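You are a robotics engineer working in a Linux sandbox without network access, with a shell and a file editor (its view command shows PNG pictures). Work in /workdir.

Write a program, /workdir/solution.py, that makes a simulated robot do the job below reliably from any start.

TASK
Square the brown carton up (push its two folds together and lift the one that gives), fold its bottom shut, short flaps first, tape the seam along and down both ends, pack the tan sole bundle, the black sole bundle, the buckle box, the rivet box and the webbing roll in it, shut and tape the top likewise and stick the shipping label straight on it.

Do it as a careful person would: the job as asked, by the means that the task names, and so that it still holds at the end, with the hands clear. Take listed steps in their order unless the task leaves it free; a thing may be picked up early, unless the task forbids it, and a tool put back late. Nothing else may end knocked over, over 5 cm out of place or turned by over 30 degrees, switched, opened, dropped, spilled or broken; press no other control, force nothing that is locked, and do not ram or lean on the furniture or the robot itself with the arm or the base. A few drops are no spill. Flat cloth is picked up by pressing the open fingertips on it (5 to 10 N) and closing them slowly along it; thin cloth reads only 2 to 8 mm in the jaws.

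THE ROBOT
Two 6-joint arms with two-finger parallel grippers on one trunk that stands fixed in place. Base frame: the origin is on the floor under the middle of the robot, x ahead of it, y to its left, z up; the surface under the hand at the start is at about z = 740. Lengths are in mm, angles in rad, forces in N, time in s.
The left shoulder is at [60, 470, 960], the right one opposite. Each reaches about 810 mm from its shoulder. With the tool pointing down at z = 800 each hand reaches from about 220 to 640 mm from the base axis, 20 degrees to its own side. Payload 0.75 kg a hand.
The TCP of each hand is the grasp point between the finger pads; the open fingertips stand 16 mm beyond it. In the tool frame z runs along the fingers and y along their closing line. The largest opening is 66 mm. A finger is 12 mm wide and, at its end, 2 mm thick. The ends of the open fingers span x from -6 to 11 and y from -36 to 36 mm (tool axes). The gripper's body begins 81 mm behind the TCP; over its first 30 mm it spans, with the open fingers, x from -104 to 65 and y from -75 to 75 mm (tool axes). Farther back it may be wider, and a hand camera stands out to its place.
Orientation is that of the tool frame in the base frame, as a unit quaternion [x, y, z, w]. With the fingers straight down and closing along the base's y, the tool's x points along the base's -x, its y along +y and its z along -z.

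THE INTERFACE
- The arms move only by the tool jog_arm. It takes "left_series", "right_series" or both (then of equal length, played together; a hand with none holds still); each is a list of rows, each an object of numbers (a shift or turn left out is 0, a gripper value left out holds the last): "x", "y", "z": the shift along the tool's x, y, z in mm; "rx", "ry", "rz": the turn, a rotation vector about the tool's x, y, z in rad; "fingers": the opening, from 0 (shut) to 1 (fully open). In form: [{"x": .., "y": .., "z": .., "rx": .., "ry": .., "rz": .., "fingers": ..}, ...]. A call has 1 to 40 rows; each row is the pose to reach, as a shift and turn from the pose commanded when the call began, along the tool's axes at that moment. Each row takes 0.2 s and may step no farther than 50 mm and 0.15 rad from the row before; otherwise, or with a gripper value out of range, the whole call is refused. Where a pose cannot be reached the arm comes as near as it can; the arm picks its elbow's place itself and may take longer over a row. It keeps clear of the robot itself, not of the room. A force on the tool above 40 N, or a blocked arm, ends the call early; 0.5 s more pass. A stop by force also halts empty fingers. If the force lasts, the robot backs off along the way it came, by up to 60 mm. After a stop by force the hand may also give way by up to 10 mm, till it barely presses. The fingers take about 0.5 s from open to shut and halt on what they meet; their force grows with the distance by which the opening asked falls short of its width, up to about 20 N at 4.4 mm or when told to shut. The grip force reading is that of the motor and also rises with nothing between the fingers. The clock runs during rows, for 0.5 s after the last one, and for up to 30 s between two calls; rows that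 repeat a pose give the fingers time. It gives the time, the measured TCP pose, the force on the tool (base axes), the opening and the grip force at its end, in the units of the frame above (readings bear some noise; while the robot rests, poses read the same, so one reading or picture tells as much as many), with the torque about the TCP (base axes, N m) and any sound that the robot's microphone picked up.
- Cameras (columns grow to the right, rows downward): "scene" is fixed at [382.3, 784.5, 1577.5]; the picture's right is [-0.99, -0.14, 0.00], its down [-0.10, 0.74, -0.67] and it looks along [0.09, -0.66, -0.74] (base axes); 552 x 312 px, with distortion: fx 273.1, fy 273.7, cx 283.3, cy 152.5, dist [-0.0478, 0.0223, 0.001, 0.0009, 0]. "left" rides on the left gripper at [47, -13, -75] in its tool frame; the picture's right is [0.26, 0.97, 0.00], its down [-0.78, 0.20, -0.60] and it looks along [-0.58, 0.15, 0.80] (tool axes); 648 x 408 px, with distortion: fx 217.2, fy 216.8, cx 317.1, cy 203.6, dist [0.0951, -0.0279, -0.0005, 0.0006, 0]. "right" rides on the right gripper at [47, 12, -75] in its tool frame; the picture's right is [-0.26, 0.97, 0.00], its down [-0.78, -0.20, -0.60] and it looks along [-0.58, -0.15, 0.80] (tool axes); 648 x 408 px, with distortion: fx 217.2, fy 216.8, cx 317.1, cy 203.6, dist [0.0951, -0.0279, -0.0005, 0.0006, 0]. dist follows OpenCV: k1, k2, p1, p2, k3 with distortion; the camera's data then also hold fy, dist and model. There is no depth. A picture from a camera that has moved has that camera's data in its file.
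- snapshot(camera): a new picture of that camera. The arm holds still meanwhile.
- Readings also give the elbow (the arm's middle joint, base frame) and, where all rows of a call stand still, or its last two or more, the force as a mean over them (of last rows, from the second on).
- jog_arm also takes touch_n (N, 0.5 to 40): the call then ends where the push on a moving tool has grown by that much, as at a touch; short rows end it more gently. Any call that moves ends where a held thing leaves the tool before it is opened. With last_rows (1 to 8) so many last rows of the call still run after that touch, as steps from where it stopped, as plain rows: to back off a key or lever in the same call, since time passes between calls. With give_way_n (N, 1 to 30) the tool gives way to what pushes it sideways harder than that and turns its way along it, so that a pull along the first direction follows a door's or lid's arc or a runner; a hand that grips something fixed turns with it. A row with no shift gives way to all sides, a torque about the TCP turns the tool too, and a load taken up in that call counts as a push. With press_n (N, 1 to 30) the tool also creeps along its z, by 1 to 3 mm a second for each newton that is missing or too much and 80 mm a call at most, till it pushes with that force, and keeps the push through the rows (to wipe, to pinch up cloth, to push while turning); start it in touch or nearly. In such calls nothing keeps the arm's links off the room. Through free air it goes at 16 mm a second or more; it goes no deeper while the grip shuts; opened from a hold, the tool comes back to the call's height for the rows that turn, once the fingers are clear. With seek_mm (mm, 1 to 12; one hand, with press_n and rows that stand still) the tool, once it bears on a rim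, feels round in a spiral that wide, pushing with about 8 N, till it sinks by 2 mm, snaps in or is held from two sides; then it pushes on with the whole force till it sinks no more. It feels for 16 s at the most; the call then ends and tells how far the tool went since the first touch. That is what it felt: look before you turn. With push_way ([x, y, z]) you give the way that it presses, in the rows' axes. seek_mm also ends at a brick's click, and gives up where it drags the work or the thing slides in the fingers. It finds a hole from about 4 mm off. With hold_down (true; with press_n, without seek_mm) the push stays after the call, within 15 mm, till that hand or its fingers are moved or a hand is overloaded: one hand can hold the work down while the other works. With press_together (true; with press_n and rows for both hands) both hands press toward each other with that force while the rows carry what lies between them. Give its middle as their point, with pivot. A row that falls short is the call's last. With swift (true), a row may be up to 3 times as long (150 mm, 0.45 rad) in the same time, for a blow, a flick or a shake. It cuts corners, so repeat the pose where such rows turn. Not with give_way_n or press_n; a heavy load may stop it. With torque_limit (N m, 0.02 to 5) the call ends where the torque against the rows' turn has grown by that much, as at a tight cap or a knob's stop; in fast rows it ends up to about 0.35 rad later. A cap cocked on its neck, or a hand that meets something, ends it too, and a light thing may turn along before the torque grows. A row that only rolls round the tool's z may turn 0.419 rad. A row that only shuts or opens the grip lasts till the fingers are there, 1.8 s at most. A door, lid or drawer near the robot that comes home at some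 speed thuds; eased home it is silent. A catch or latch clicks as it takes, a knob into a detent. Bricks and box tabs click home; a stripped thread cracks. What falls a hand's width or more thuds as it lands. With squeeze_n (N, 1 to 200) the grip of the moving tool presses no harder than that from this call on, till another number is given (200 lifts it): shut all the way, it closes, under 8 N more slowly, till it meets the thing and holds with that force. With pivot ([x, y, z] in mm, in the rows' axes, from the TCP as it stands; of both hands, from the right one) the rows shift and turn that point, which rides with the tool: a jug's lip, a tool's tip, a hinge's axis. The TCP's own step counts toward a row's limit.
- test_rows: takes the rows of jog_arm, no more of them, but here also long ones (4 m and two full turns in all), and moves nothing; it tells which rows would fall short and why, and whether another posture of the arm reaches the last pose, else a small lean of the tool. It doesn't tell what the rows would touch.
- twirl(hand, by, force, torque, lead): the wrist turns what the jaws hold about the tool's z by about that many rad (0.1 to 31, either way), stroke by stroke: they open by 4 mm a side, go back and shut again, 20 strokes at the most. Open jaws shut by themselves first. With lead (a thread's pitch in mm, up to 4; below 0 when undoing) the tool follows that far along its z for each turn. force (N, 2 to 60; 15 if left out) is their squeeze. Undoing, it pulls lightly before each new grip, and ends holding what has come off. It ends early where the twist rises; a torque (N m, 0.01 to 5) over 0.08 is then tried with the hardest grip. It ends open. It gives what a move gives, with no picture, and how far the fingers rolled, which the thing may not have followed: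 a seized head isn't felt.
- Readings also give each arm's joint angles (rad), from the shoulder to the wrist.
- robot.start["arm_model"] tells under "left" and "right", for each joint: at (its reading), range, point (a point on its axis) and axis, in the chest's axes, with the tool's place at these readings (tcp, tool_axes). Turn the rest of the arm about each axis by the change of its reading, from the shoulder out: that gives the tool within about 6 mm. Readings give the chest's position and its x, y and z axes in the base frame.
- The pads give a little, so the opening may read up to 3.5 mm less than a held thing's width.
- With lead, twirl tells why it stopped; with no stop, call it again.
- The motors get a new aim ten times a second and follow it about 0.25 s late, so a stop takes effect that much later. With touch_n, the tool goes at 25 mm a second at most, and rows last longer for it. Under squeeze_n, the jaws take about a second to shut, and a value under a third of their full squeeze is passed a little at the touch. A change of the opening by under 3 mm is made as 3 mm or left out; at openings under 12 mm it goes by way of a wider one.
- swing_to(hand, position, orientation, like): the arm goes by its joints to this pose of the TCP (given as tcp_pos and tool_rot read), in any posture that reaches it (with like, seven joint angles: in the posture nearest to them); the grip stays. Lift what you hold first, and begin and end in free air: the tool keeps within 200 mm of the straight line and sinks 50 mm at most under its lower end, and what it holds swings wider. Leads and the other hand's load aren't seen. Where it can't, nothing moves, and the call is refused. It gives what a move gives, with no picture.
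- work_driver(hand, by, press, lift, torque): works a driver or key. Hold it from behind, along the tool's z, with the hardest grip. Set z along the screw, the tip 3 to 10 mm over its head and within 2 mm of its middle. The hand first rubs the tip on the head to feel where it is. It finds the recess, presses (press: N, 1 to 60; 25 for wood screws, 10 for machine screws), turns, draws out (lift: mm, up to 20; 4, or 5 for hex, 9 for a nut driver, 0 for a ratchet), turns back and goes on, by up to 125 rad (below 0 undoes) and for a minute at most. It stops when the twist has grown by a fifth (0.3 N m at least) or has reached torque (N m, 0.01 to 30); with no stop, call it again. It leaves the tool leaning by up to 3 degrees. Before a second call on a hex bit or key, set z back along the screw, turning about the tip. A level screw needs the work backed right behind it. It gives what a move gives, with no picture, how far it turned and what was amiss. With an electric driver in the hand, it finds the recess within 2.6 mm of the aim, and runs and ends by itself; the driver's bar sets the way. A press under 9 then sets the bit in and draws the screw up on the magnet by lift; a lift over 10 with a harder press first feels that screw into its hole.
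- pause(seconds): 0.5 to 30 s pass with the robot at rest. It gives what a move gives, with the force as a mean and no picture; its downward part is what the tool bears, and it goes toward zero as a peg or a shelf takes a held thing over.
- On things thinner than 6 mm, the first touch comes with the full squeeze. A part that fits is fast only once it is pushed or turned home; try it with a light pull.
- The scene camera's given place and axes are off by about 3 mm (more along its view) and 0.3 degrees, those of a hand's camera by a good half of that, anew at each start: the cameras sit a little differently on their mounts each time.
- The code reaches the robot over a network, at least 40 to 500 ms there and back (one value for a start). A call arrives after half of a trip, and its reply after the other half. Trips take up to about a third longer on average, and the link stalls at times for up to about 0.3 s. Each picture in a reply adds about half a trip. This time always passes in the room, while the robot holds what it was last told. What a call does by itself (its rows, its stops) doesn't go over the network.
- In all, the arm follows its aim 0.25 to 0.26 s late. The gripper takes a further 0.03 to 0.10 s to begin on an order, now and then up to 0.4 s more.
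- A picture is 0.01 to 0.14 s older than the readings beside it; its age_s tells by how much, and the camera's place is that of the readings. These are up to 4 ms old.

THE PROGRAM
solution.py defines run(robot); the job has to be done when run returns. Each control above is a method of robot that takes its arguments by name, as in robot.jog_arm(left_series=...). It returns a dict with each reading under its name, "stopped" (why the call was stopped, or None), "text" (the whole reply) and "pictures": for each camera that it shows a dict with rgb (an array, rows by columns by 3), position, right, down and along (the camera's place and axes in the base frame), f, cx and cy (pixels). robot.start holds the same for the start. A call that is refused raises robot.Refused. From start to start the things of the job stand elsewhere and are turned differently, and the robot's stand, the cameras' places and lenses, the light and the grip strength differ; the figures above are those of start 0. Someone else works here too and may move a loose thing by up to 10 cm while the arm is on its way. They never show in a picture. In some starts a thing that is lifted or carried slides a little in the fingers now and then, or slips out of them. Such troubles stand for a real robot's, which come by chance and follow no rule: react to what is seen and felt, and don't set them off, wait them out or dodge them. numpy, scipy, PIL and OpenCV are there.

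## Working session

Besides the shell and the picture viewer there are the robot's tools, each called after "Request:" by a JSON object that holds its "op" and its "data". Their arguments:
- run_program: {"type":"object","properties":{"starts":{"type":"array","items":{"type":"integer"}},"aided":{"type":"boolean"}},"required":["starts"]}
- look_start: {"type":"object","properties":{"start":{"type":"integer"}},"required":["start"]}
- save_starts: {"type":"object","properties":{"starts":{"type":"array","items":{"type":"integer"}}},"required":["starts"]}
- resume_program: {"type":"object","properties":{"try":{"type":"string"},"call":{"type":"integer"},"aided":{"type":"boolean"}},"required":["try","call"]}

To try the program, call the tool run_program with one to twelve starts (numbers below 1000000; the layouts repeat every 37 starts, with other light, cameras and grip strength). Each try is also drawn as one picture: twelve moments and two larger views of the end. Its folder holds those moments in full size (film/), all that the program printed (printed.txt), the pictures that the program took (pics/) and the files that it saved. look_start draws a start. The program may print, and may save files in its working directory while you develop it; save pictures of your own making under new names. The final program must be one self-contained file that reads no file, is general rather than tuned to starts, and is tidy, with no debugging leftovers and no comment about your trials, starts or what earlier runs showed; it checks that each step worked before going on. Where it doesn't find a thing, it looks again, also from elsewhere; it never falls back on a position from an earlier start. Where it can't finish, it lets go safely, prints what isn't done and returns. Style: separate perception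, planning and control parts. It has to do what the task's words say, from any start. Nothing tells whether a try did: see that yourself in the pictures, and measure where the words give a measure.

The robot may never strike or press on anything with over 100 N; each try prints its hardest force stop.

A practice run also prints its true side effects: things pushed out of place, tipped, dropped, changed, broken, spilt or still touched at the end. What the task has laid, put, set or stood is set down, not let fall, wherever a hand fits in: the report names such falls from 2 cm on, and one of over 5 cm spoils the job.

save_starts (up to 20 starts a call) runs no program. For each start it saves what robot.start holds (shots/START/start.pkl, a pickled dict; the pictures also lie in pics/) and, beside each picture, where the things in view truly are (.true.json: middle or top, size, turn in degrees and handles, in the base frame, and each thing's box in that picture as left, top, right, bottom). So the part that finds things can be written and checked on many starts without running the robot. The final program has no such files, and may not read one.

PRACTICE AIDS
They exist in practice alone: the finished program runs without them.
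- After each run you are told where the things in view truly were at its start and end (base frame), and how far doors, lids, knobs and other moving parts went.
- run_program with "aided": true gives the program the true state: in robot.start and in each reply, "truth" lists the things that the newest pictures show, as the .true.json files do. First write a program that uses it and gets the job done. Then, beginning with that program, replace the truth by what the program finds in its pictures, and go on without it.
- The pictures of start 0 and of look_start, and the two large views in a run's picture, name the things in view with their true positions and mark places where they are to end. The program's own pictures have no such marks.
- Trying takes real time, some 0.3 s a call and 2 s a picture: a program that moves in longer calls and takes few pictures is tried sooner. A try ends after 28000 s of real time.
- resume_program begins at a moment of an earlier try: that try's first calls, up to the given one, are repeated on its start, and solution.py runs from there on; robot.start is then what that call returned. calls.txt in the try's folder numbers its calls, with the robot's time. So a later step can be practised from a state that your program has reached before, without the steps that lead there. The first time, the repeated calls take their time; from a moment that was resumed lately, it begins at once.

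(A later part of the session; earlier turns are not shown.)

View /workdir/v/a.png

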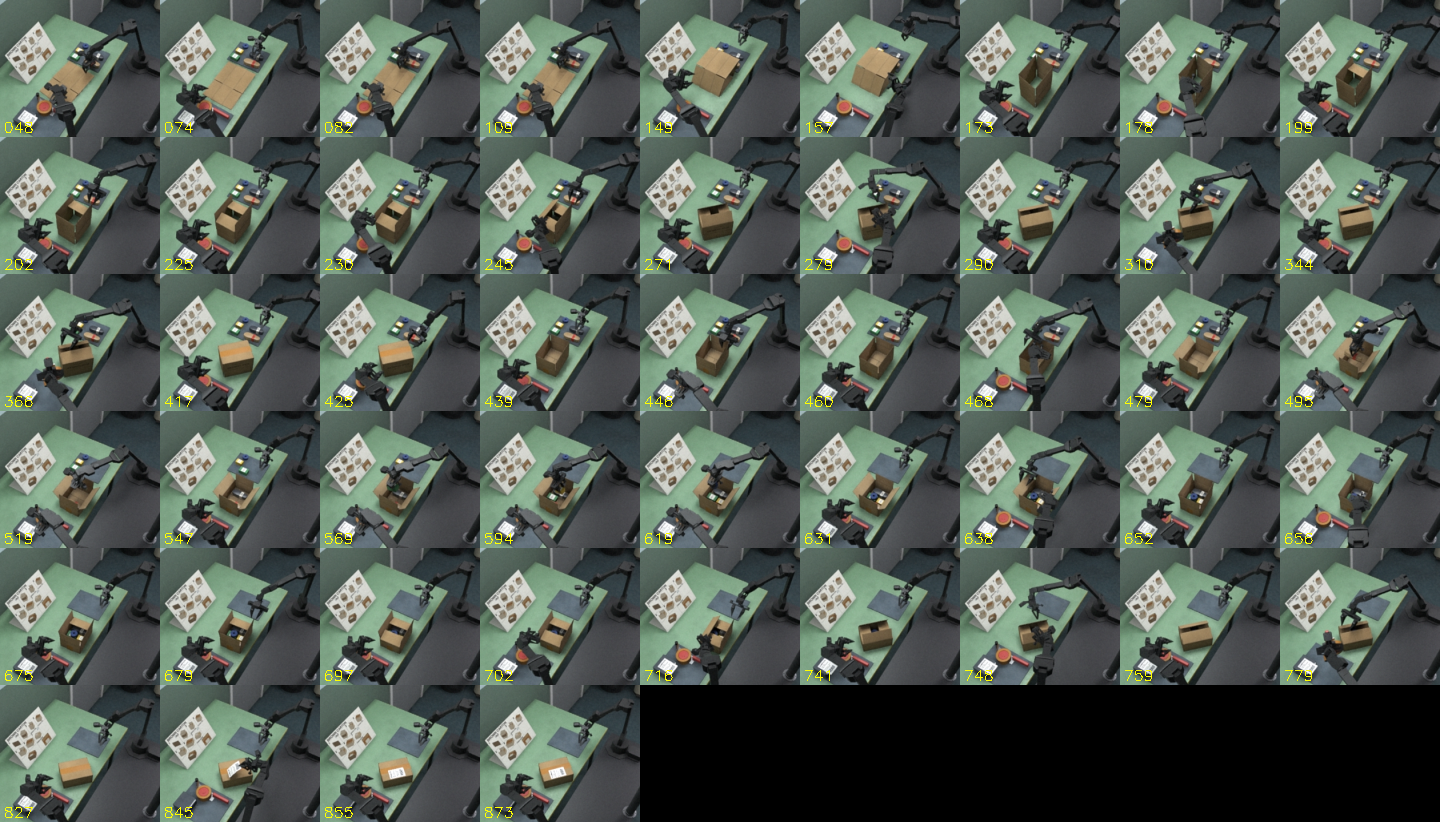

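```bash
cd /workdir && ls && wc src/*.py && cat fb.sh b.sh mockall.sh && diff -r keep/src_096 src | head -150
```

```text
K.py
an1.py
an2.py
an3.py
an4.py
b.sh
cache
cal1.py
cal2.py
cal3.py
colors.py
design.py
e1.py
ed.py
endviews.py
exp.py
fb.sh
jl.py
keep
lay.py
layouts.pkl
lg.py
lg2.sh
lib0.py
midviews.py
mklay.py
mock.py
mockall.sh
mont.py
p1.py
p2.py
p3.py
p4.py
p5.py
pics
pics.py
plot.py
rb.sh
runs
shots
solution.py
src
src_ctx3
start0
t1.py
t10.py
t11.py
t12.py
t13.py
t14.py
t15.py
t16.py
t17.py
t18.py
t19.py
t2.py
t20.py
t21.py
t22.py
t23.py
t24.py
t25.py
t26.py
t27.py
t28.py
t29.py
t3.py
t30.py
t31.py
t32.py
t33.py
t34.py
t35.py
t36.py
t37.py
t38.py
t39.py
t4.py
t40.py
t41.py
t42.py
t43.py
t44.py
t45.py
t46.py
t47.py
t48.py
t49.py
t5.py
t50.py
t51.py
t52.py
t53.py
t6.py
t7.py
t8.py
t9.py
tlib.py
tr.py
truecal.pkl
truthutil.py
v
vlib.py
   260   1447  13028 src/control.py
   208   1893  14596 src/dev.py
    94    376   5382 src/dev0.py
   134    918   8542 src/dev_old.py
   866   4742  40332 src/job.py
   201    877   6185 src/kin.py
   811   5489  42207 src/percept.py
   602   4655  32036 src/plan.py
  3176  20397 162308 total
#!/bin/bash
cd /workdir; cat src/kin.py src/percept.py src/plan.py src/control.py src/job.py > solution.py; python3 -c "import ast,sys; ast.parse(open('solution.py').read())" && wc solution.py
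#!/bin/bash
# build dev solution: parts + dev + stdin
cd /workdir; cat > exp.py; cat src/kin.py $(ls src/percept.py src/plan.py 2>/dev/null) src/control.py $(ls src/job.py 2>/dev/null) src/dev.py exp.py > solution.py
#!/bin/bash
# mockall.sh [starts...]
S="${@:-$(seq 0 36)}"
export OMP_NUM_THREADS=1 OPENBLAS_NUM_THREADS=1
echo $S | tr ' ' '\n' | xargs -P 2 -I{} sh -c 'python3 mock.py $FLAGS {} > /tmp/mock_{}.txt 2>&1'
for s in $S; do cat /tmp/mock_$s.txt | cut -c1-170 | tr '\n' '|' | sed 's/  */ /g' | cut -c1-420; echo; done
diff -r keep/src_096/percept.py src/percept.py
74a75
>         burnt = self.rgb[..., :2].min(axis=2) > 243
77a79
>         self.b += 2 * burnt * np.minimum(self.b + 0.2, 0)  # an overexposed yellow is deeper than it looks
90c92
<             self.maps[name] = filled(shown) if name in ('green', 'yellow') else shown
---
>             self.maps[name] = filled(shown, self.colour('white')) if name in ('green', 'yellow') else shown
106,114d107
<     def rays(self, pixels):
<         flat = cv2.undistortPointsIter(np.array(pixels, float).reshape(-1, 1, 2), self.lens, self.dist, None, None,
<                                        (cv2.TERM_CRITERIA_COUNT, 25, 0))[:, 0]
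<         return np.column_stack([flat, np.ones(len(flat))]) @ self.pose[:3, :3].T
< 
<     def at_height(self, pixels, z):
<         rays = self.rays(pixels)
<         return self.pose[:3, 3] + rays * ((z - self.pose[2, 3]) / np.minimum(rays[:, 2], -1e-3))[:, None]
< 
210a204,205
>     'black': lambda r, b, light: ramp(light, 5.0, 4.8) * ramp(np.abs(r) + np.abs(b), 0.26, 0.18),
>     'white on black': lambda r, b, light: (COLOURS['white'](r, b, light) + ramp(light, 4.9, 5.1)) / 2,
214,219c209,217
< def filled(shown):
<     """A box's colour with the hole closed that its sticker leaves."""
<     grown, hulls = cv2.dilate((shown > 0.4).astype(np.uint8), np.ones((5, 5))), np.zeros(shown.shape, np.uint8)
<     for contour in cv2.findContours(grown, cv2.RETR_EXTERNAL, cv2.CHAIN_APPROX_SIMPLE)[0]:
<         cv2.fillConvexPoly(hulls, cv2.convexHull(contour), 1)
<     return np.maximum(shown, cv2.erode(hulls, np.ones((7, 7))))
---
> def filled(shown, white):
>     """A box's colour with the gap closed that its white sticker leaves."""
>     _, patches, sizes, _ = cv2.connectedComponentsWithStats((white > 0.4).astype(np.uint8))
>     coloured, stickers = shown > 0.4, sizes[patches, cv2.CC_STAT_AREA] < 2000
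>     blobs = cv2.connectedComponents(cv2.dilate((coloured | stickers).astype(np.uint8), np.ones((5, 5))))[1][coloured]
>     pixels, hulls = np.argwhere(coloured)[:, ::-1], np.zeros(shown.shape, np.uint8)
>     for blob in np.unique(blobs):
>         cv2.fillConvexPoly(hulls, cv2.convexHull(pixels[blobs == blob]), 1)
>     return np.maximum(shown, cv2.erode(hulls, np.ones((3, 3))))
403c401
<          'black sole bundle': ('white', (-15, 0), (22, 43), 38)}
---
>          'black sole bundle': ('white on black', (-15, 0), (22, 43), 38)}
749a748,749
>     if name == 'black sole bundle':  # in there its band is no whiter than the gloss on the tan one
>         colour, size = 'black', GOODS[name][:2]
```

```bash
cd /workdir && cat src/job.py
```

```text
# ======================================================================
# Looking
# ======================================================================

SURVEY = [(380, 400, 1060, 0, 0, 0), (400, 110, 950, 20, -90, -30), (500, 110, 890, 20, -30, -30), (400, 110, 890, 0, -120, 90),
          (350, 230, 890, 40, 0, 0), (500, 350, 950, 40, -30, 120), (350, 350, 890, 40, -150, 30)]
FROM_ABOVE = [(330, 80, 180), (260, 70, 90), (330, 72, 0), (400, 75, 270)]
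FROM_THE_SIDES = [{'left': (380, 35, 85), 'right': (380, 30, 110)}, dict.fromkeys(SIDE, (450, 60, 130))]


def look_from(rig, side, target, distance, elevation, azimuth):
    arm = rig.arms[side]
    obstacles = rig.bench.obstacles() + rig.arms[OTHER[side]].boxes()
    rig.travel(side, lookout(side, target, distance, elevation, azimuth, obstacles, arm.load), None if arm.holds else 66)


def survey(rig):
    """Calibrate the arms and cameras on what lies on the table, and note where it lies."""
    views = []
    for left, right in zip(range(7), (0, 4, 5, 6, 1, 2, 3)):
        rig.move(leaning('left', *SURVEY[left]), leaning('right', *SURVEY[right]), free=True, fingers=66)
        views += [rig.look(camera) for camera in ('left', 'right', 'scene')[:2 if left % 3 else 3]]
    rig.eyes.find_rolls(views)
    rig.calibrate(views, search_table(views), (24, 18, 12, 8, 5, 3))
    found = rig.calibrate(views, search_table(views), (12, 8, 5, 3))
    rig.bench = Bench(found)
    for side, board in rig.bench.boards.items():
        steep = []
        for way, ahead in zip(FROM_ABOVE, (0, 70)):
            look_from(rig, side, board[:3, 3] + (ahead, 0, 50), *way)
            steep.append(rig.look(side))
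        found.update(search_things(steep, BELONGS[side], rig.bench, board[:3, 3]))
        views += steep
    found['flat'] = right_way_round(views, found['flat'])
    rig.bench = Bench(rig.calibrate(views, found, (8, 5, 3, 3)))
    for name in BELONGS['left'] + BELONGS['right']:
        if name not in rig.bench.places:
            look_for(rig, name)


def look_for(rig, name):
    """Search for a thing from above its board, and then from above the table between the boards."""
    bench = rig.bench
    side = 'left' if name in BELONGS['left'] else 'right'
    board, between_boards = bench.boards[side][:3, 3], vec(bench.carton.x, bench.carton.y + 170 * SIDE[side], TABLE_Z)
    for middle, way in [(middle, way) for way in FROM_ABOVE for middle in (board, between_boards)]:
        with suppress(Trouble):
            look_from(rig, side, middle + vec(0, 0, 50), *way)
            found = search_things([rig.look(side)], [name], bench, middle)
            if found:
                return bench.places.update(found)
    raise Trouble(f'the {name} is not to be seen')


def home_in(rig, side, name, choose_grip, opening):
    """Bring a hand down to just above a thing, watching that thing on the way; returns the chosen cant and grip."""
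    bench = rig.bench
    for heights in ((105, 45), (105, 45), (105, 65), (105,)):
        if name not in bench.places:
            look_for(rig, name)
        aimed, taking = bench.places[name], choose_grip()
        expect(taking is not None, f'the hand has no room to take the {name}')
        grip = taking[0] @ taking[1]
        rig.travel(side, shift(z=105) @ aimed @ grip, opening)
        for height in heights:
            rig.go(side, shift(z=height) @ bench.places[name] @ grip, speed=100, free=True)
            seen = refine([rig.look(side)], name, bench.places.pop(name))
            if seen is None:
                break
            bench.places[name] = bench.grounded(name, seen)
            if np.linalg.norm((seen - aimed)[:3, 3]) > 15:
                break
        else:
            return taking
    raise Trouble(f'the {name} does not stay where it was seen')


def carton_views(rig, *sides):
    """Pictures from some hands and the fixed camera, with what the hands hold blanked."""
    held = [place(arm.pose, box) for arm in rig.arms.values() for box in arm.load]
    return [rig.look(camera).without(held) for camera in (*sides, 'scene')]


def inspect(rig):
    """Look at the carton from three sides, unless that was the last thing done; notes and returns how it stands."""
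    bench = rig.bench
    if bench.seen_at == rig.reply['t']:
        return bench.carton
    for ways in FROM_THE_SIDES:
        for side, way in ways.items():
            look_from(rig, side, bench.carton.middle, *way)
        views = carton_views(rig, *SIDE)
        for expected in dict.fromkeys((bench.carton, bench.last_seen)):
            carton, agreement = find_carton([view.without(bench.things(*bench.packed)) for view in views], expected)
            if agreement > 0.58:
                bench.carton = bench.last_seen = carton
                bench.views, bench.seen_at = views, rig.reply['t']
                return carton
    raise Trouble('the carton is not to be made out')


def confirm(rig, *sides):
    """Make sure from close by that the carton is still where it was seen."""
    for view in carton_views(rig, *sides):
        expect(card_share(view.without(rig.bench.things()), rig.bench.carton) > 0.6, 'the carton has moved')


# ======================================================================
# Handling
# ======================================================================

NO_PUSH = dict.fromkeys(SIDE, (0, 0, 0))


def make_way(rig, side, T):
    """Take a hand away if it is near where the other one is to go."""
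    if gap(np.concatenate([hand_points(T, 66), hand_points(T @ shift(z=-55), 66)]), rig.arms[side].boxes()) < 30:
        rig.travel(side, home(side))


def approach(rig, poses, width):
    """Bring both hands, one after the other, to poses in free air beside the carton."""
    make_way(rig, 'right', poses['left'])
    for side in SIDE:
        rig.travel(side, poses[side], width)
    rig.settle(*SIDE)
    confirm(rig, *SIDE)


def pinch(rig, side, T, opening=30.0):
    """Go to a flap and shut the fingers on it."""
    rig.travel(side, T @ shift(z=-52), opening)
    rig.settle(side)
    confirm(rig, side)
    rig.go(side, T, speed=80, free=True)
    rig.grip(**{side: 0})
    expect(1.2 < rig.arms[side].width < 6, f'the {side} hand has missed the flap')


def release(rig, *sides, opening=18.0, back=50.0):
    """Open the fingers and draw them back."""
    rig.set_down = {}
    rig.grip(**dict.fromkeys(sides, opening))
    rig.move(**{side: rig.arms[side].goal @ shift(z=-back) for side in sides}, speed=100, push=NO_PUSH)


def shift_flat(rig, goal, force=6.0):
    """Take the flat carton between the hands by two opposite edges and slide it to another place."""
    bench = rig.bench
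    way, lifted = sliding_way(bench, goal)
    holds = ((-90, 25), (90, -25)) if lifted else [(turn, along) for turn in (0, -90, 90, 180) for along in (0, -35, 35, -75, -110)]
    shares = [{side: [(side, *hold, lean) for lean in (0, 20, -20, 35, -35)] for side in SIDE} for hold in holds]
    hands = choose_both(shares, lambda option: [edge_hook(option[0], stage, *option[1:]) for stage in way],
                        [bench.obstacles('carton')] * len(way), dict.fromkeys(SIDE, 66), 10, 'shift the carton')

    def both(stages, off=0.0, up=0.0):
        return {side: [shift(z=up) @ edge_hook(side, stage, *hands[side][1:], off) for stage in stages] for side in SIDE}

    def pushes(stage):
        return {side: place(rz(stage.yaw + hands[side][1]), (0, -SIDE[side] * force, 0)) for side in SIDE}

    def at(stage, off, up):
        return {side: poses[0] for side, poses in both([stage], off, up).items()}

    approach(rig, at(way[0], 10, 40), 66)
    rig.move(**at(way[0], 10, 16), speed=80, free=True)
    rig.rehearse(at(way[0], 12, 3), at(way[0], 5, 0))
    rig.move(**at(way[0], -1, 0), speed=15)
    rig.move(**at(way[0], -1, 0), push=pushes(way[0]))
    for stage in way:
        bench.carton, rig.set_down = stage, at(stage, -1, 0)
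        rig.move(**at(stage, -1, 48 * lifted), speed=60, push=pushes(stage))
        expect(np.linalg.norm(rig.arms['left'].lag + rig.arms['right'].lag) < 24, 'the flat carton has caught on something')
    rig.set_down = {}
    rig.move(**at(goal, -1, 0), speed=30)
    rig.move(**at(goal, 7, 0), speed=40, push=NO_PUSH)
    rig.move(**at(goal, 8, 40))


def open_tube(rig):
    """Push the two folds together, lift the right one, and bend the tube far past square so that it stays open."""
    tube, left, right = rig.bench.carton, rig.arms['left'], rig.arms['right']
    slide, shear = np.clip((tube.y + 170) / 138, 0.5, 1), max(tube.shear, 2)
    C = tube.frame @ shift(y=slide * WIDTH * (1 - cos(shear)))

    def hooks(back_off, up=0.0):
        return {side: shift(z=up) @ T for side, T in zip(SIDE, opening_stage(C, shear, heights, slide, back_off))}

    def span():
        return np.linalg.norm(place(left.pose, (0, 33, TIP)) - place(right.pose, (0, -33, TIP)))

    def follow(angles, forces, speed, rows=2):
        for angle, force in zip(angles, forces):
            if angle >= shear:
                L, R, way = opening_stage(C, angle, heights, slide)
                rig.move(L, R, speed=speed, rows=rows, push={'left': -force * way * (1, 1, 0), 'right': force * way})

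    wide = np.clip(hook_room(rig.bench, tube), 7, 13)
    for heights in ((2, 8.5), (1.5, 10), (1, 7), (3, 8.5)):
        approach(rig, hooks(wide, 40), 66)
        rig.move(**hooks(wide, 16), speed=80, free=True)
        rig.rehearse(hooks(wide, 3), hooks(5))
        rig.move(**hooks(-1.5), speed=12)
        follow((shear,), (8,), 10, rows=5)
        before = span()
        if abs(before - np.hypot(LENGTH + WIDTH * cos(shear), WIDTH * sin(shear))) < 8:
            follow((4, 6, 10, 13, 16, 23, 30), (12, 16, 18, 18, 17, 16, 15), 40)
            if shear > 15 or before - 25 < span() < before - 3:
                break
            follow((16, 10, shear), (12, 10, 4), 40)
        rig.move(**{side: [hooks(5)[side], hooks(wide, 40)[side]] for side in SIDE}, speed=40, push=NO_PUSH)
    else:
        raise Trouble('neither fold gives')
    follow((45, 60, 72, 82), (15, 14, 12, 10), 60)
    C = C @ shift(y=9 - slide * WIDTH * (1 - cos(82)))
    lean = choose('right', range(0, 31, 6), lambda lean: [notch(C, angle, lean) for angle in (96, 115, 134)], [], 66,
                  what='bend the tube')

    def lean_on(angle, down, across, **other_hand):
        pushes = {'right': place(rz(tube.yaw), (0, across, -down)), **dict.fromkeys(other_hand, (0, 0, 0))}
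        rig.move(right=notch(C, angle, lean), **other_hand, speed=50, rows=3, push=pushes)

    lean_on(88, 20, 7)
    lean_on(96, 20, 6, left=shift(*place(rz(tube.yaw), (0, 12, 4))) @ left.goal @ shift(z=-25))
    rig.bench.carton = Tube(*C[:2, 3], tube.yaw, 96)
    rig.travel('left', home('left'))
    rig.bench.carton = rig.bench.carton.changed(shear=56)
    for stage in ((106, 16, 4), (118, 12, 3), (134, 11, 2)):
        lean_on(*stage)
    rig.wait(5)
    for stage in ((115, 8, 1), (95, 6, 1), (75, 4, 1), (60, 2, 0), (48, 0, 0)):
        lean_on(*stage)
    rig.go('right', [shift(y=-10, z=up) @ right.goal for up in (15, 90)], free=True)


def stand_carton(rig, spot):
    """Take the empty carton by a long flap and stand it where another one stands; a lying tube opens further as it hangs."""
    bench, carton = rig.bench, rig.bench.carton
    lying = isinstance(carton, Tube)
    hanging = carton.changed(shear=max(carton.shear, 80)) if lying else carton
    goal = spot.changed(carton.flaps, shear=hanging.shear)

    def way(option):
        name, grip, swerve = option
        about = shift(*place(inv(hanging.crease(name)), hanging.middle))
        start, end = (stage.crease(name) @ about for stage in (carton, goal))
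        high = shift(z=930 - start[2, 3] if lying else 15) @ start, shift(z=45 if lying else 15) @ end
        stages = [turned(between(*high, share, 0), swerve * sin(180 * share)) for share in np.linspace(0, 1, 16 if lying else 4)]
        return [on_flap(carton, name, ry(-9 * lying) @ grip)] + [T @ inv(about) @ ry(carton.flaps[name]) @ grip
                                                                 for T in stages + [shift(z=8) @ end, shift(z=-2) @ end]]

    def checked(option):
        poses = way(option)
        return [poses[0] @ shift(z=-52), *poses, poses[-1] @ shift(z=-50)]

    def grips(side):
        return [(name, grip, SIDE[side] * (tilt - 15) * lying) for tilt in (25, 35, 15, 45, 55) for name in (('back',) if lying else LONG)
                for along in ((45, 15, -15, -45) if lying else (0,)) for grip in flap_grips(carton, name, side, along * SIDE[side], 44, (tilt,))]

    obstacles = [bench.obstacles()] * 2 + [bench.obstacles('carton')] * 19
    side, option = choose_hand({side: grips(side) for side in ('right', 'left')}, checked, obstacles, 54, 'take the carton')
    poses = way(option)
    rig.travel(OTHER[side], home(OTHER[side]))
    pinch(rig, side, poses[0], 54 if lying else 40)
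    rig.set_down = {side: poses[1::-1]}
    rig.go(side, poses[1:-2], speed=120, free=True)
    rig.set_down, bench.carton = {side: poses[-2:]}, goal
    expect(rig.arms[side].width > 1.2, 'the carton has slipped from the fingers')
    rig.go(side, poses[-2], speed=50)
    rig.go(side, poses[-1], speed=25)
    release(rig, side, opening=30)


def bend(rig, angles, rest, force, alongs=(0,), width=0.0):
    """Push the long flaps, one with each hand, to some angles in turn; they are expected to come to rest at `rest`."""
    carton = rig.bench.carton
    strokes = list(zip([carton.flaps] + [dict.fromkeys(LONG, angle) for angle in angles], angles))

    def stroke(start, end, shares):
        way = np.sign(end - start['front'])
        return [(carton.changed({name: start[name] + k * (end - start[name]) for name in LONG}), way) for k in shares]

    def pose(stage, option, off=0.0):
        (bent, way), (name, along, pointing) = stage, option
        along += place(inv(carton.crease(name)), carton.middle)[1]
        return pressing(bent, name, bent.flaps[name], pointing, way, along, off=off, width=width)

    def both(stages, off=0.0):
        return {side: [pose(stage, hands[side], off)[0] for stage in stages] for side in SIDE}

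    checked = [stage for start, end in strokes for stage in stroke(start, end, (0, 0.5, 1))]
    shares = [{side: [(name, along, T) for T in (astride() if width else pointings((15, 30, 45)))] for side, name in zip(SIDE, order)}
              for along in alongs for order in (LONG, LONG[::-1])]
    hands = choose_both(shares, lambda option: [pose(stage, option, 14)[0] for stage in checked],
                        [rig.bench.obstacles('carton') + bent.solids() for bent, _ in checked],
                        dict.fromkeys(SIDE, width), what='bend the flaps')
    approach(rig, {side: pose(checked[0], hands[side], 14)[0] for side in SIDE}, width)
    for start, end in strokes:
        stages = stroke(start, end, np.linspace(0, 1, 5))
        rig.move(**both(stages[:1]), speed=40, push=NO_PUSH)
        rig.move(**both(stages[1:]), speed=60, push={side: force * pose(stages[-1], hands[side])[1] for side in SIDE})
< truncated lines 304-512 >
...nd hold the carton down with it."""
    rig.travel('right', shift(*rig.bench.carton.rim[:3, :3] @ (0, -30, 50)) @ T, 0)
    hold_down(rig, [shift(z=12) @ T, T])


class Taping:
    """Runs the gun up the right end, along the seam and down the left end while the right hand holds the carton.

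    The tape rips audibly as it comes off the roll and snaps as it is cut."""

    WALL, TOP = LENGTH / 2 + CARD + ROLLER, ROLLER + 2.5

    def __init__(self, rig):
        self.rig, self.bench = rig, rig.bench
        self.rim = rig.bench.carton.rim @ shift(y=-5 if rig.bench.carton.legs else -2)  # the carton gives way as it is held down

    def at(self, along, height, lean):
        return self.rim @ gun_at(along, height, lean) @ inv(self.rig.arms['left'].held)

    def lag(self):
        """How far the roller is from where it was sent, in the rim's frame."""
        arm = self.rig.arms['left']
        return ((arm.pose - arm.goal) @ arm.held)[:3, 3] @ self.rim[:3, :3]

    def roll(self, stations, speed, forward=0.0, up=0.0):
        """Take the roller through (along, height, lean) with a push; returns what was heard."""
        self.rig.go('left', [self.at(*station) for station in stations], speed=speed,
                    push={'left': self.rim[:3, :3] @ (forward, 0, up)})
        return self.rig.reply['text']

    def press_on_end(self, along, height, lean, forward, up=0.0):
        """Set the roller on an end wall and go on until tape comes off; returns how far along that was."""
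        self.roll([(along, height, lean)], 20)
        for along in along + np.sign(forward) * vec(0, 4, 8):
            if 'rip' in self.roll([(along, height, lean)], 20, forward, up):
                break
        return along

    def shut_flaps(self):
        above, *way = holding_shut(self.bench)
        self.rig.travel('right', above, 66)
        self.rig.settle('right')
        confirm(self.rig, 'right')
        hold_down(self.rig, way)
        expect(self.rig.arms['right'].lag[2] < 6, 'the long flaps do not go down')
        self.bench.carton = self.bench.carton.changed(dict.fromkeys(WALLS, 90.0))

    def up(self):
        self.rig.travel('left', self.at(-150, -43, 0))
        self.rig.go('left', self.at(-138, -43, 0), speed=40, free=True)
        self.rig.settle('left')
        wall = self.press_on_end(-self.WALL, -43, 0, 9)
        self.roll([(wall, -20, 0)], 30, 9, 2)
        self.roll([(wall, 2, 0)], 30, 6, 2)
        self.roll([(-121, 12, 2), (-112, 18, 4)], 25, 2)
        for along in (-96, -84):
            self.roll([(along, 19, 5)], 30)
            self.roll([(along, self.TOP, 5)], 25, 0, -9)
            self.roll([(-70, self.TOP, 5)], 30, 0, -10)
            if self.lag()[0] > -18:
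                return
            self.roll([(-108, 24, 5)], 40)
        raise Trouble('the roller does not get over the edge')

    def along(self):
        passing = [box for along in (-75, -20, 40) for box in boxes_of('gun', self.rim @ gun_at(along, 14, 8))]
        beside = choose('right', steadying(self.bench.carton), lambda T: [T], self.bench.obstacles() + passing, 0, 20, 'hold the carton')
        lift_off(self.rig, ((10, -120, 25), (-15, -120, 20), (-40, -115, 15)))
        steady(self.rig, beside)
        self.roll([(0, self.TOP, 10), (90, self.TOP, 35)], 50, 0, -9)
        self.roll([(108, self.TOP, 60)], 30, 0, -8)

    def down(self):
        self.roll([(120, 11, 74)], 25, 0, -5)
        for wall in self.WALL + vec(0, 10, 20):
            self.roll([(wall + 8, 6, 77), (wall + 8, -12, 77)], 30)
            if self.lag()[2] < 12:
                break
        wall = self.press_on_end(wall, -12, 77, -10, -2)
        self.roll([(wall, -36, 77)], 15, -10, -2)
        low = -38 - np.clip(self.lag()[2], 0, 12)
        self.roll([(wall, low, 77)], 15, -10, -2)
        self.roll([(wall, low, 50)], 40, -5)
        for lean in (42, 37, 32, 27):
            wall += np.clip(self.lag()[0] + 9, -10, 0)
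            if 'snap' in self.roll([(wall + 0.4 * (44 - lean), low - 1, lean)], 25, -6):
                break
        self.roll([(self.WALL + 32, low - 1, lean)], 40)

    def run(self):
        for stage in (self.shut_flaps, self.up, self.along, self.down):
            stage()
        lift_off(self.rig)


def peel_label(rig):
    """Pinch the label's loose end and draw it off its feeder."""
    bench, arm = rig.bench, rig.arms['left']
    seen = None
    if 'label' in bench.places:
        look_from(rig, 'left', bench.places['label'][:3, 3], 190, 70, 180)
        seen = refine([rig.look('left')], 'label', bench.places.pop('label'))
    if seen is None:
        look_for(rig, 'label')
    bench.feeder = E = bench.places.setdefault('label', seen)
    rig.travel('left', E @ LABEL_GRIP @ shift(z=-45), 24)
    rig.settle('left')
    rig.go('left', E @ LABEL_GRIP, speed=40, free=True)
    rig.settle('left')
    rig.grip(left=0)
    arm.carry('label', inv(LABEL_GRIP) @ shift(-44) @ ry(24) @ shift(44))
    del bench.places['label']
    rig.go('left', [E @ shift(back, 0, up) @ LABEL_GRIP for back, up in ((-15, 4), (-35, 12), (-55, 30), (-70, 55), (-70, 100))],
           speed=30)


def lay_label(rig):
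    """Set the hanging label's free end on the carton's top, lay the rest down after it and slip the fingers out."""
    carton, arm = rig.bench.carton, rig.arms['left']
    rig.travel('left', label_at(carton, -25, 115, 20))
    rig.go('left', label_at(carton, -25, 100, 20), free=True)
    rig.settle('left')
    confirm(rig, 'right')
    rig.go('left', [label_at(carton, *station) for station in ((-25, 78, 20), (-37, 60, 20), (-48, 38, 20), (-54, 22, 22), (-56, 12, 24))],
           speed=30)
    arm.carry()
    rig.go('left', label_at(carton, -56, 17, 24), fingers=14, rows=4)
    rig.go('left', label_at(carton, -76, 17, 24), speed=20)
    rig.go('left', label_at(carton, -100, 30, 24), speed=30)


def wipe_label(rig, label, force=5.0):
    """Stroke the label down with the shut fingertips, from its middle towards its ends, while the carton is held."""
    lanes = [[(0, across), (way * 52, across)] for across in (0, 15, -15, 30, -30) for way in (1, -1)]

    def pose(pointing, spot, off=0.0):
        return touching(pointing, place(label, (*spot, 0)), vec(0, 0, -1), off)

    beside = choose('right', steadying(rig.bench.carton), lambda T: [T], rig.bench.obstacles(), 0, 20, 'hold the carton')
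    pointing = choose('left', pointings((0, 15, 30)), lambda pointing: [pose(pointing, lane[1], 12) for lane in lanes[-4:]],
                      rig.bench.obstacles() + hand_boxes(beside, 16), 0, what='wipe the label')
    make_way(rig, 'left', beside)
    steady(rig, beside)
    rig.travel('left', pose(pointing, (0, 0), 25), 0)
    rig.go('left', pose(pointing, (0, 0)), speed=30)
    rig.go('left', pose(pointing, (0, 0)), push={'left': (0, 0, -force)})
    rig.go('left', [pose(pointing, spot) for lane in lanes for spot in (*lane, lane[0])], speed=70)
    rig.go('left', pose(pointing, lanes[-1][0], 30), speed=60, push=NO_PUSH)
    lift_off(rig)


# ======================================================================
# The job.  Each step begins with a look, so that it can be taken up again after trouble.
# ======================================================================

def square_up(rig):
    bench = rig.bench
    tube = inspect(rig) if rig.again else bench.carton
    if isinstance(tube, Tube) and tube.shear < 40:
        for _ in range(4):
            goal = opening_place(bench, tube)
            if tube.shear > 8 or tube.near(goal, 18, 8) and hook_room(bench, tube) > min(5, hook_room(bench, goal) - 4):
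                break
            shift_flat(rig, goal)
            tube = inspect(rig)
        open_tube(rig)
        expect(inspect(rig).shear > 35, 'the tube has fallen flat again')
    if isinstance(bench.carton, Tube):
        stand_carton(rig, folding_place(bench, Carton(0, 0, 0, 80)))
        expect(not isinstance(inspect(rig), Tube), 'the carton has not been stood up')


def put_in_place(rig, spot, suits=lambda carton: True):
    """See to it that the open carton stands at a place."""
    for _ in range(2):
        if not (inspect(rig).near(spot, 12, 6) and suits(rig.bench.carton)):
            stand_carton(rig, spot)


def longs_folded(carton):
    """Whether the long flaps lean in far enough to keep the short ones down."""
    least, most = sorted(carton.flaps[name] for name in LONG)
    return least > 10 and most > 28


def take_to_taping(rig):
    """See to it that the long flaps are folded and the carton stands where the gun can follow its seam."""
    for last in (False, False, True):
        carton = inspect(rig)
        goal = taping_place(rig.bench, carton)
        if longs_folded(carton) and carton.near(goal, 25, 8) and gun_reaches(carton):
            return
        expect(not last, 'the long flaps do not stay folded')
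        fold_long_flaps(rig, goal)


def fold_shut(rig):
    bench = rig.bench
    if max(inspect(rig).flaps[name] for name in LONG) < 25 and not bench.packed:
        put_in_place(rig, folding_place(bench, bench.carton))
    for name in SHORT:
        flaps = inspect(rig).flaps
        if flaps[name] < 50:
            if rig.again or not all(-14 < flaps[long] < (3 if bench.packed else 9) for long in LONG):
                bend(rig, (20, -15), -4, 4, width=54)
                if inspect(rig).legs:
                    put_in_place(rig, folding_place(bench, bench.carton))
            rig.again = False
            fold_short_flap(rig, name)
            expect(inspect(rig).flaps[name] > 50, f'the {name} short flap has sprung back')
    take_to_taping(rig)


def bare_spots(rig):
    """How many places along the seam and down its ends show no tape, and how many show some."""
    carton = inspect(rig)
    contrasts = tape_contrasts(rig.bench.views, carton)
    return np.sum(contrasts < 0.09), np.sum(contrasts > 0.2)


def is_shut(rig):
    return min(inspect(rig).flaps[name] for name in LONG) > 75 and bare_spots(rig)[1] > 1


def tape_seam(rig):
    bench = rig.bench
    for _ in range(3):
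        if not is_shut(rig):
            bench.carton = bench.carton.changed({name: min(bench.carton.flaps[name], 52) for name in LONG})
            take_to_taping(rig)
            if min(inspect(rig).flaps[name] for name in LONG) < 47:
                bend(rig, (92,), 51, 7, (35, -35))
            expect(gun_reaches(inspect(rig)), 'the carton has turned out of reach of the gun')
        elif not bare_spots(rig)[0]:
            return
        if not rig.arms['left'].holds:
            pick_up(rig, 'left', 'gun', lambda: (np.eye(4), GUN_GRIP), 46, 200)
        check_gun(rig)
        Taping(rig).run()
        put_back(rig, 'left')
    expect(is_shut(rig), 'the tape does not hold the seam')
    if bare_spots(rig)[0]:
        print('Not done: the tape seems to leave a part of a seam bare')


def turn_over(rig):
    carton = inspect(rig)
    if carton.legs:
        spot = packing_place(rig.bench)
        flip(rig, [spot] + [free_place(rig.bench, spot, (x, -45, yaw)) for yaw in (90, 102, 114) for x in (380, 420)])
        expect(not inspect(rig).legs, 'the carton has not been turned over')


def open_wide(rig):
    put_in_place(rig, packing_place(rig.bench), partial(packing_room, rig.bench))
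    if max(inspect(rig).flaps[name] for name in LONG) > -32:
        bend(rig, (-80,), -41, 6, width=36)
        expect(max(inspect(rig).flaps[name] for name in LONG) < -28, 'the long flaps have sprung back')


def pack(rig, name):
    bench = rig.bench

    def choose_grip():
        return packing_grip(bench, name, bench.carton)[0]

    if rig.again:
        inspect(rig)
    if name in bench.places and not choose_grip():
        open_wide(rig)
    rig.travel('left', home('left'))
    if not rig.arms['right'].holds:
        if name in bench.taken and name not in bench.places and is_packed(rig, name):
            return
        pick_up(rig, 'right', name, choose_grip, 66, 12)
    put_in(rig)
    expect(is_packed(rig, name), f'the {name} is not to be seen in the carton')


def label_on_top(rig):
    """The label's pose on the carton's top, or None."""
    carton = inspect(rig)
    return refine(rig.bench.views, 'label', carton.rim @ shift(-5, LABEL_ACROSS - 2, CARD / 2), (16, 10, 6, 3))


def stick_label(rig):
    label = label_on_top(rig)
    if label is None:
        if not rig.arms['left'].holds:
            peel_label(rig)
        lay_label(rig)
        label = label_on_top(rig)
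    expect(label is not None, 'the label is not on the carton')
    wipe_label(rig, label)
    label = label_on_top(rig)
    if label is None or abs(wrap(heading(label) - rig.bench.carton.yaw, 180)) > 6:
        print('Not done: the label does not seem to be straight')


def clear_hands(rig):
    for side in SIDE:
        rig.travel(side, home(side))


def recover(rig):
    """After trouble: set down what the hands hold, but for the label, and draw them back.

    The gun leaves first while the carton is still held, for the tape may be uncut."""
    way_down, rig.set_down = rig.set_down, {}
    if way_down and rig.arms['left'].holds == 'gun':
        with suppress(Trouble):
            rig.travel('left', rig.arms['left'].resting)
    with suppress(Trouble):
        if len(way_down) < 2:
            rig.move(**{side: arm.goal for side, arm in rig.arms.items()}, push={side: (0, 0, 0) for side in SIDE if side not in way_down})
        if way_down:
            rig.move(**way_down, speed=60, push=NO_PUSH if len(way_down) == 1 else None)
    for side, arm in reversed(rig.arms.items()):
        with suppress(Trouble):
            if arm.holds not in (None, 'label'):
                rig.wait(1.5)
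                if arm.width > 12:
                    put_back(rig, side)
                    continue
                arm.carry()
            if not arm.holds:
                release(rig, side, opening=min(66, arm.width + 16))


STEPS = [('finding the things', survey), ('squaring the carton up', square_up), ('folding the bottom shut', fold_shut),
         ('taping the bottom', tape_seam), ('turning the carton over', turn_over), ('opening the top wide', open_wide),
         *[(f'packing the {name}', partial(pack, name=name)) for name in GOODS],
         ('shutting the top', fold_shut), ('taping the top', tape_seam), ('sticking the label on', stick_label)]


def carry_out(rig, step, tries=4):
    for attempt in range(tries):
        try:
            rig.again = attempt > 0
            step(rig)
            return True
        except Trouble as trouble:
            print(f'Trouble: {trouble}')
            recover(rig)
    return False


def run(robot):
    rig = Rig(robot)
    for done, (_, step) in enumerate(STEPS):
        if not carry_out(rig, step):
            print('Not done:', ', '.join(what for what, _ in STEPS[done:]))
            break
    if rig.bench:
        carry_out(rig, clear_hands)
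```

```bash
cd /workdir && sed -n 300,515p src/job.py
```

```text
    for start, end in strokes:
        stages = stroke(start, end, np.linspace(0, 1, 5))
        rig.move(**both(stages[:1]), speed=40, push=NO_PUSH)
        rig.move(**both(stages[1:]), speed=60, push={side: force * pose(stages[-1], hands[side])[1] for side in SIDE})
        rig.wait(2.5)
    rig.bench.carton = carton.changed(dict.fromkeys(LONG, rest))
    back = [(bent, stages[0][1]) for bent, _ in stroke(dict.fromkeys(LONG, end), rest, (0.5, 1))]
    rig.move(**both(back, 10), speed=90, push=NO_PUSH)


def fold_short_flap(rig, name):
    """Bend a short flap well in while the other hand steadies the carton by its front flap."""
    bench, carton, holder = rig.bench, rig.bench.carton, OTHER[name]
    grip = choose(holder, [on_flap(carton, 'front', G) for G in flap_grips(carton, 'front', holder, 60, 50, (35, 50))],
                  lambda T: [T @ shift(z=-55), T], bench.obstacles(), 30, what='hold the front flap')
    near, start = towards_end(carton, name, 'front'), carton.flaps[name]
    strokes = [(np.maximum(angles, start), force) for angles, force in (((start, 15, 30), 4), ((50, 70), 6), ((90, 110, 128), 10))]

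    def pose(option, angle, off=0.0):
        """While the push is still sideways it is given high up and close to the front wall, or it would shear the tube."""
        tilt, roll = option
        pointing = rx(roll) @ ry(SIDE[name] * tilt) @ tool((0, 0, 0), (0, 0, -1), (0, -1, 0))
        along, radius = np.interp(angle, (50, 100), (56, 32)), np.interp(angle, (50, 90), (64, 52))
        return pressing(carton, name, angle, pointing, 1, near * along, radius, off)

    pointing = choose(name, [(tilt, roll) for tilt in (15, 30, 45) for roll in (18, 12)],
                      lambda option: [pose(option, angle)[0] for angles, _ in strokes for angle in angles],
                      bench.obstacles(name) + hand_boxes(grip, 0), 0, what='fold its short flap')
    make_way(rig, name, grip)
    pinch(rig, holder, grip)
    rig.travel(name, pose(pointing, start, 20)[0], 0)
    rig.settle(name)
    for angles, force in strokes:
        rig.go(name, [pose(pointing, angle)[0] for angle in angles], speed=60, push={name: force * pose(pointing, angles[-1])[1]})
    rig.wait(2.5)
    rig.go(name, [pose(pointing, angle, off)[0] for angle, off in ((105, 0), (80, 0), (70, 15))], speed=90, push=NO_PUSH)
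    release(rig, holder)
    bench.carton = carton.changed({name: 73.0}, shear=88.0)


def fold_long_flaps(rig, goal):
    """Hold the short flaps down, fold the long ones over them, and take the carton by them to another place."""
    bench, carton = rig.bench, rig.bench.carton
    way = [carried(carton, goal, share) for share in np.linspace(0, 1, 7)[1:]]
    first, grips, wedging = plan_long_flaps(bench, way)
    second, angles = OTHER[first], {side: grips[side][1] for side in SIDE}

    def rolled(side, angle=None, stage=carton, lift=0.0):
        return shift(z=lift) @ on_flap(stage, LONG_FLAP[side], grips[side][0], angle)

    def roll(side, start, end, stage=carton):
        rig.go(side, [rolled(side, angle, stage) for angle in np.linspace(start, end, int(abs(end - start) / 15) + 2)[1:]], speed=60)

    make_way(rig, second, rolled(first))
    pinch(rig, first, rolled(first))
    over = min(45, angles[first])
    if wedging:
        rig.travel(second, wedge(carton, *wedging, 60), 56)
        rig.go(second, wedge(carton, *wedging, 32), free=True)
        rig.settle(second)
        rig.go(second, wedge(carton, *wedging, -18), speed=40)
        roll(first, carton.flaps[LONG_FLAP[first]], over)
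        rig.go(second, wedge(carton, *wedging, 70), speed=100, fingers=40)
    roll(first, over, angles[first])
    bench.carton = carton.changed({LONG_FLAP[first]: angles[first], 'left': 85, 'right': 85})
    pinch(rig, second, rolled(second), 44)
    roll(second, carton.flaps[LONG_FLAP[second]], angles[second])
    rig.set_down = {side: rolled(side, angles[side]) for side in SIDE}
    rig.move(**{side: rolled(side, angles[side], lift=10) for side in SIDE}, speed=40,
             push=dict.fromkeys(SIDE, (0, 0, 0.5 if carton.legs else 3.0)))
    rig.move(**{side: [rolled(side, angles[side], stage, 10) for stage in way] for side in SIDE}, speed=100)
    rig.set_down, bench.carton = {}, goal.changed({'front': 37, 'back': 37, 'left': 85, 'right': 85})
    rig.move(**{side: rolled(side, angles[side], goal) for side in SIDE}, speed=40, push=NO_PUSH)
    halfway = max(40, angles[second])
    roll(second, angles[second], halfway, goal)
    for side, angle in ((first, angles[first]), (second, halfway)):
        furthest, letting_go = grips[side][2:]
        roll(side, angle, furthest, goal)
        rig.wait(2)
        roll(side, furthest, letting_go, goal)
        release(rig, side, opening=22, back=40)


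def flip(rig, goals, force=8.0):
    """Take the carton between the hands by two opposite corners, roll it half a turn and stand it on its taped bottom."""
    bench, carton = rig.bench, rig.bench.carton
    plans = []
    for goal in goals:
        plans.append((goal, *plan_flip(bench, carton, goal)))
        if plans[-1][-1] > 0.35:
            break
    goal, stages, hands, comfort = max(plans, key=lambda plan: plan[-1])
    expect(comfort > 0, 'the hands have no room to turn the carton over')
    start, end = stages[0][0], stages[-1][0]

    def both(stages, off=0.0):
        return {side: [flipping(carton, stage, hands[side], off) for stage in stages] for side in SIDE}

    def pushes(stage):
        return {side: -SIDE[side] * force * stage[0][:3, 0] + vec(0, 0, 0.6) for side in SIDE}

    approach(rig, {side: poses[0] for side, poses in both(stages[:1], 30).items()}, 66)
    rig.move(**both(stages[:1]), speed=40)
    rig.move(**both(stages[:1]), push=pushes(stages[0]))
    expect(abs((rig.arms['left'].lag - rig.arms['right'].lag) @ start[:3, 0]) < 18, 'the hands have missed the corners')
    for k in (2, 4, 6, 8):
        rig.set_down = both(stages[k - 1::-1] if k < 6 else stages[k - 1:])
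        bench.carton = carton if k < 6 else goal
        rig.move(**both(stages[k - 1:k + 1]), speed=100, push=pushes(stages[k]))
    rig.set_down = both(stages[-1:])
    rig.move(**both([(shift(z=12) @ end, 180)]), speed=80)
    rig.set_down = {}
    rig.move(**both([(shift(z=-2) @ end, 180)]), speed=25)
    rig.move(**both(stages[-1:], 30), speed=60, push=NO_PUSH)


def pick_up(rig, side, name, choose_grip, opening, squeeze):
    bench, arm = rig.bench, rig.arms[side]
    expected = bench.places.get(name)
    cant, grip = home_in(rig, side, name, choose_grip, opening)
    moved = expected is None or np.linalg.norm((bench.places[name] - expected)[:3, 3]) > 25
    origin = bench.taken.get(name, bench.places[name] if moved else expected)
    (T, *way_up), way_back = ([lying @ cant @ grip, *lifting_way(bench, name, lying @ cant, grip)] for lying in (bench.places[name], origin))
    rig.go(side, shift(z=30) @ T, speed=60, free=True)
    rig.settle(side)
    rig.go(side, T, speed=60, free=True)
    expect(np.linalg.norm(arm.lag) < 9 and arm.force[2] < 14, f'the fingers have landed on the {name}')
    rig.grip(squeeze, **{side: 0})
    expect(17 < arm.width < (27 if name == 'gun' else 62), f'the fingers have missed the {name}')
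    arm.carry(name, inv(grip), way_back)
    bench.taken[name] = origin
    del bench.places[name]
    rig.go(side, way_up, speed=60)


def check_gun(rig):
    """See with the right camera how the gun sits in the left hand, and allow for it if it has slid."""
    arm, views = rig.arms['left'], []
    expect(arm.width > 15, 'the gun has slipped from the fingers')
    for way in ((300, 15, 118), (330, 20, 95)):
        look_from(rig, 'right', place(arm.pose @ arm.held, (-130, 45, 0)), *way)
        views.append(rig.look('right'))
        seen = gun_in_hand(views, arm.pose @ arm.held)
        if seen is not None and np.all(np.abs((inv(seen) @ arm.pose @ arm.held)[:3, 3]) < (7, 5, 8)):
            return
    expect(seen is not None or rig.again, 'the gun has twisted in the fingers')
    if seen is not None:
        arm.carry('gun', inv(arm.pose) @ seen, [T @ arm.held @ inv(seen) @ arm.pose for T in arm.way_up])


def put_back(rig, side):
    """Lay the gun, or one of the goods, down where it was first taken from."""
    arm = rig.arms[side]
    T, *way_up = arm.way_up
    rig.travel(side, way_up[-1])
    rig.settle(side)
    rig.go(side, [*way_up[:0:-1], shift(z=8) @ T], speed=60)
    rig.go(side, shift(z=-3) @ T, speed=20)
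    rig.bench.places[arm.holds] = rig.bench.taken.pop(arm.holds)
    arm.carry()
    rig.go(side, T, rows=2)
    rig.grip(**{side: min(66, arm.width + 24)})
    rig.go(side, shift(z=50) @ T, speed=80)


def put_in(rig):
    """Lower what the right hand holds into the carton until it bears on something, and let it go."""
    bench, arm, name = rig.bench, rig.arms['right'], rig.arms['right'].holds
    above, *way, put = packing_way(bench, name, inv(arm.held))
    rig.travel('right', above)
    rig.settle('right')
    confirm(rig, 'right')
    rig.go('right', way[0], speed=100, free=True)
    for T in (between(*way, 0.5), way[1], put):
        rig.go('right', T, speed=40)
        if arm.lag[2] > 8:
            break
    expect(arm.width > 15, f'the {name} has slipped from the fingers')
    arm.carry()
    rig.grip(right=min(66, arm.width + 14))
    rig.go('right', [T @ shift(z=-25), above], free=True)


def is_packed(rig, name):
    """Look into the carton for one of the goods, and note it if it is there."""
    bench = rig.bench
    for way in (None, *FROM_ABOVE[:2]):
        if way:
            look_from(rig, 'right', bench.carton.rim[:3, 3], *way)
        if lies_in(rig.look('right'), bench.carton, name):
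            bench.packed[name] = inv(bench.carton.rim) @ slot(bench.carton, name)
            return True
    return False


def hold_down(rig, way, force=17.0):
    """Lean on the carton's top with the right fingertips, so that it does not slide."""
    T = way[-1]
    rig.set_down = {'right': [shift(z=8) @ T, shift(z=60) @ T]}
    rig.go('right', way, speed=35)
    rig.go('right', T, push={'right': (0, 0, -force)})


def lift_off(rig, ways=((0, -30, 50),)):
    """Take the right hand off the carton and on by one of some shifts in the rim's frame."""
    T, rig.set_down = rig.arms['right'].goal, {}
    rig.go('right', shift(z=8) @ T, speed=40, push=NO_PUSH)
    ends = [shift(*rig.bench.carton.rim[:3, :3] @ way) @ T for way in ways]
    rig.go('right', choose('right', ends, lambda end: [end], [], 0, what='draw back'))


def steady(rig, T):
    """Bring the shut right hand in from the side and hold the carton down with it."""
    rig.travel('right', shift(*rig.bench.carton.rim[:3, :3] @ (0, -30, 50)) @ T, 0)
    hold_down(rig, [shift(z=12) @ T, T])
```

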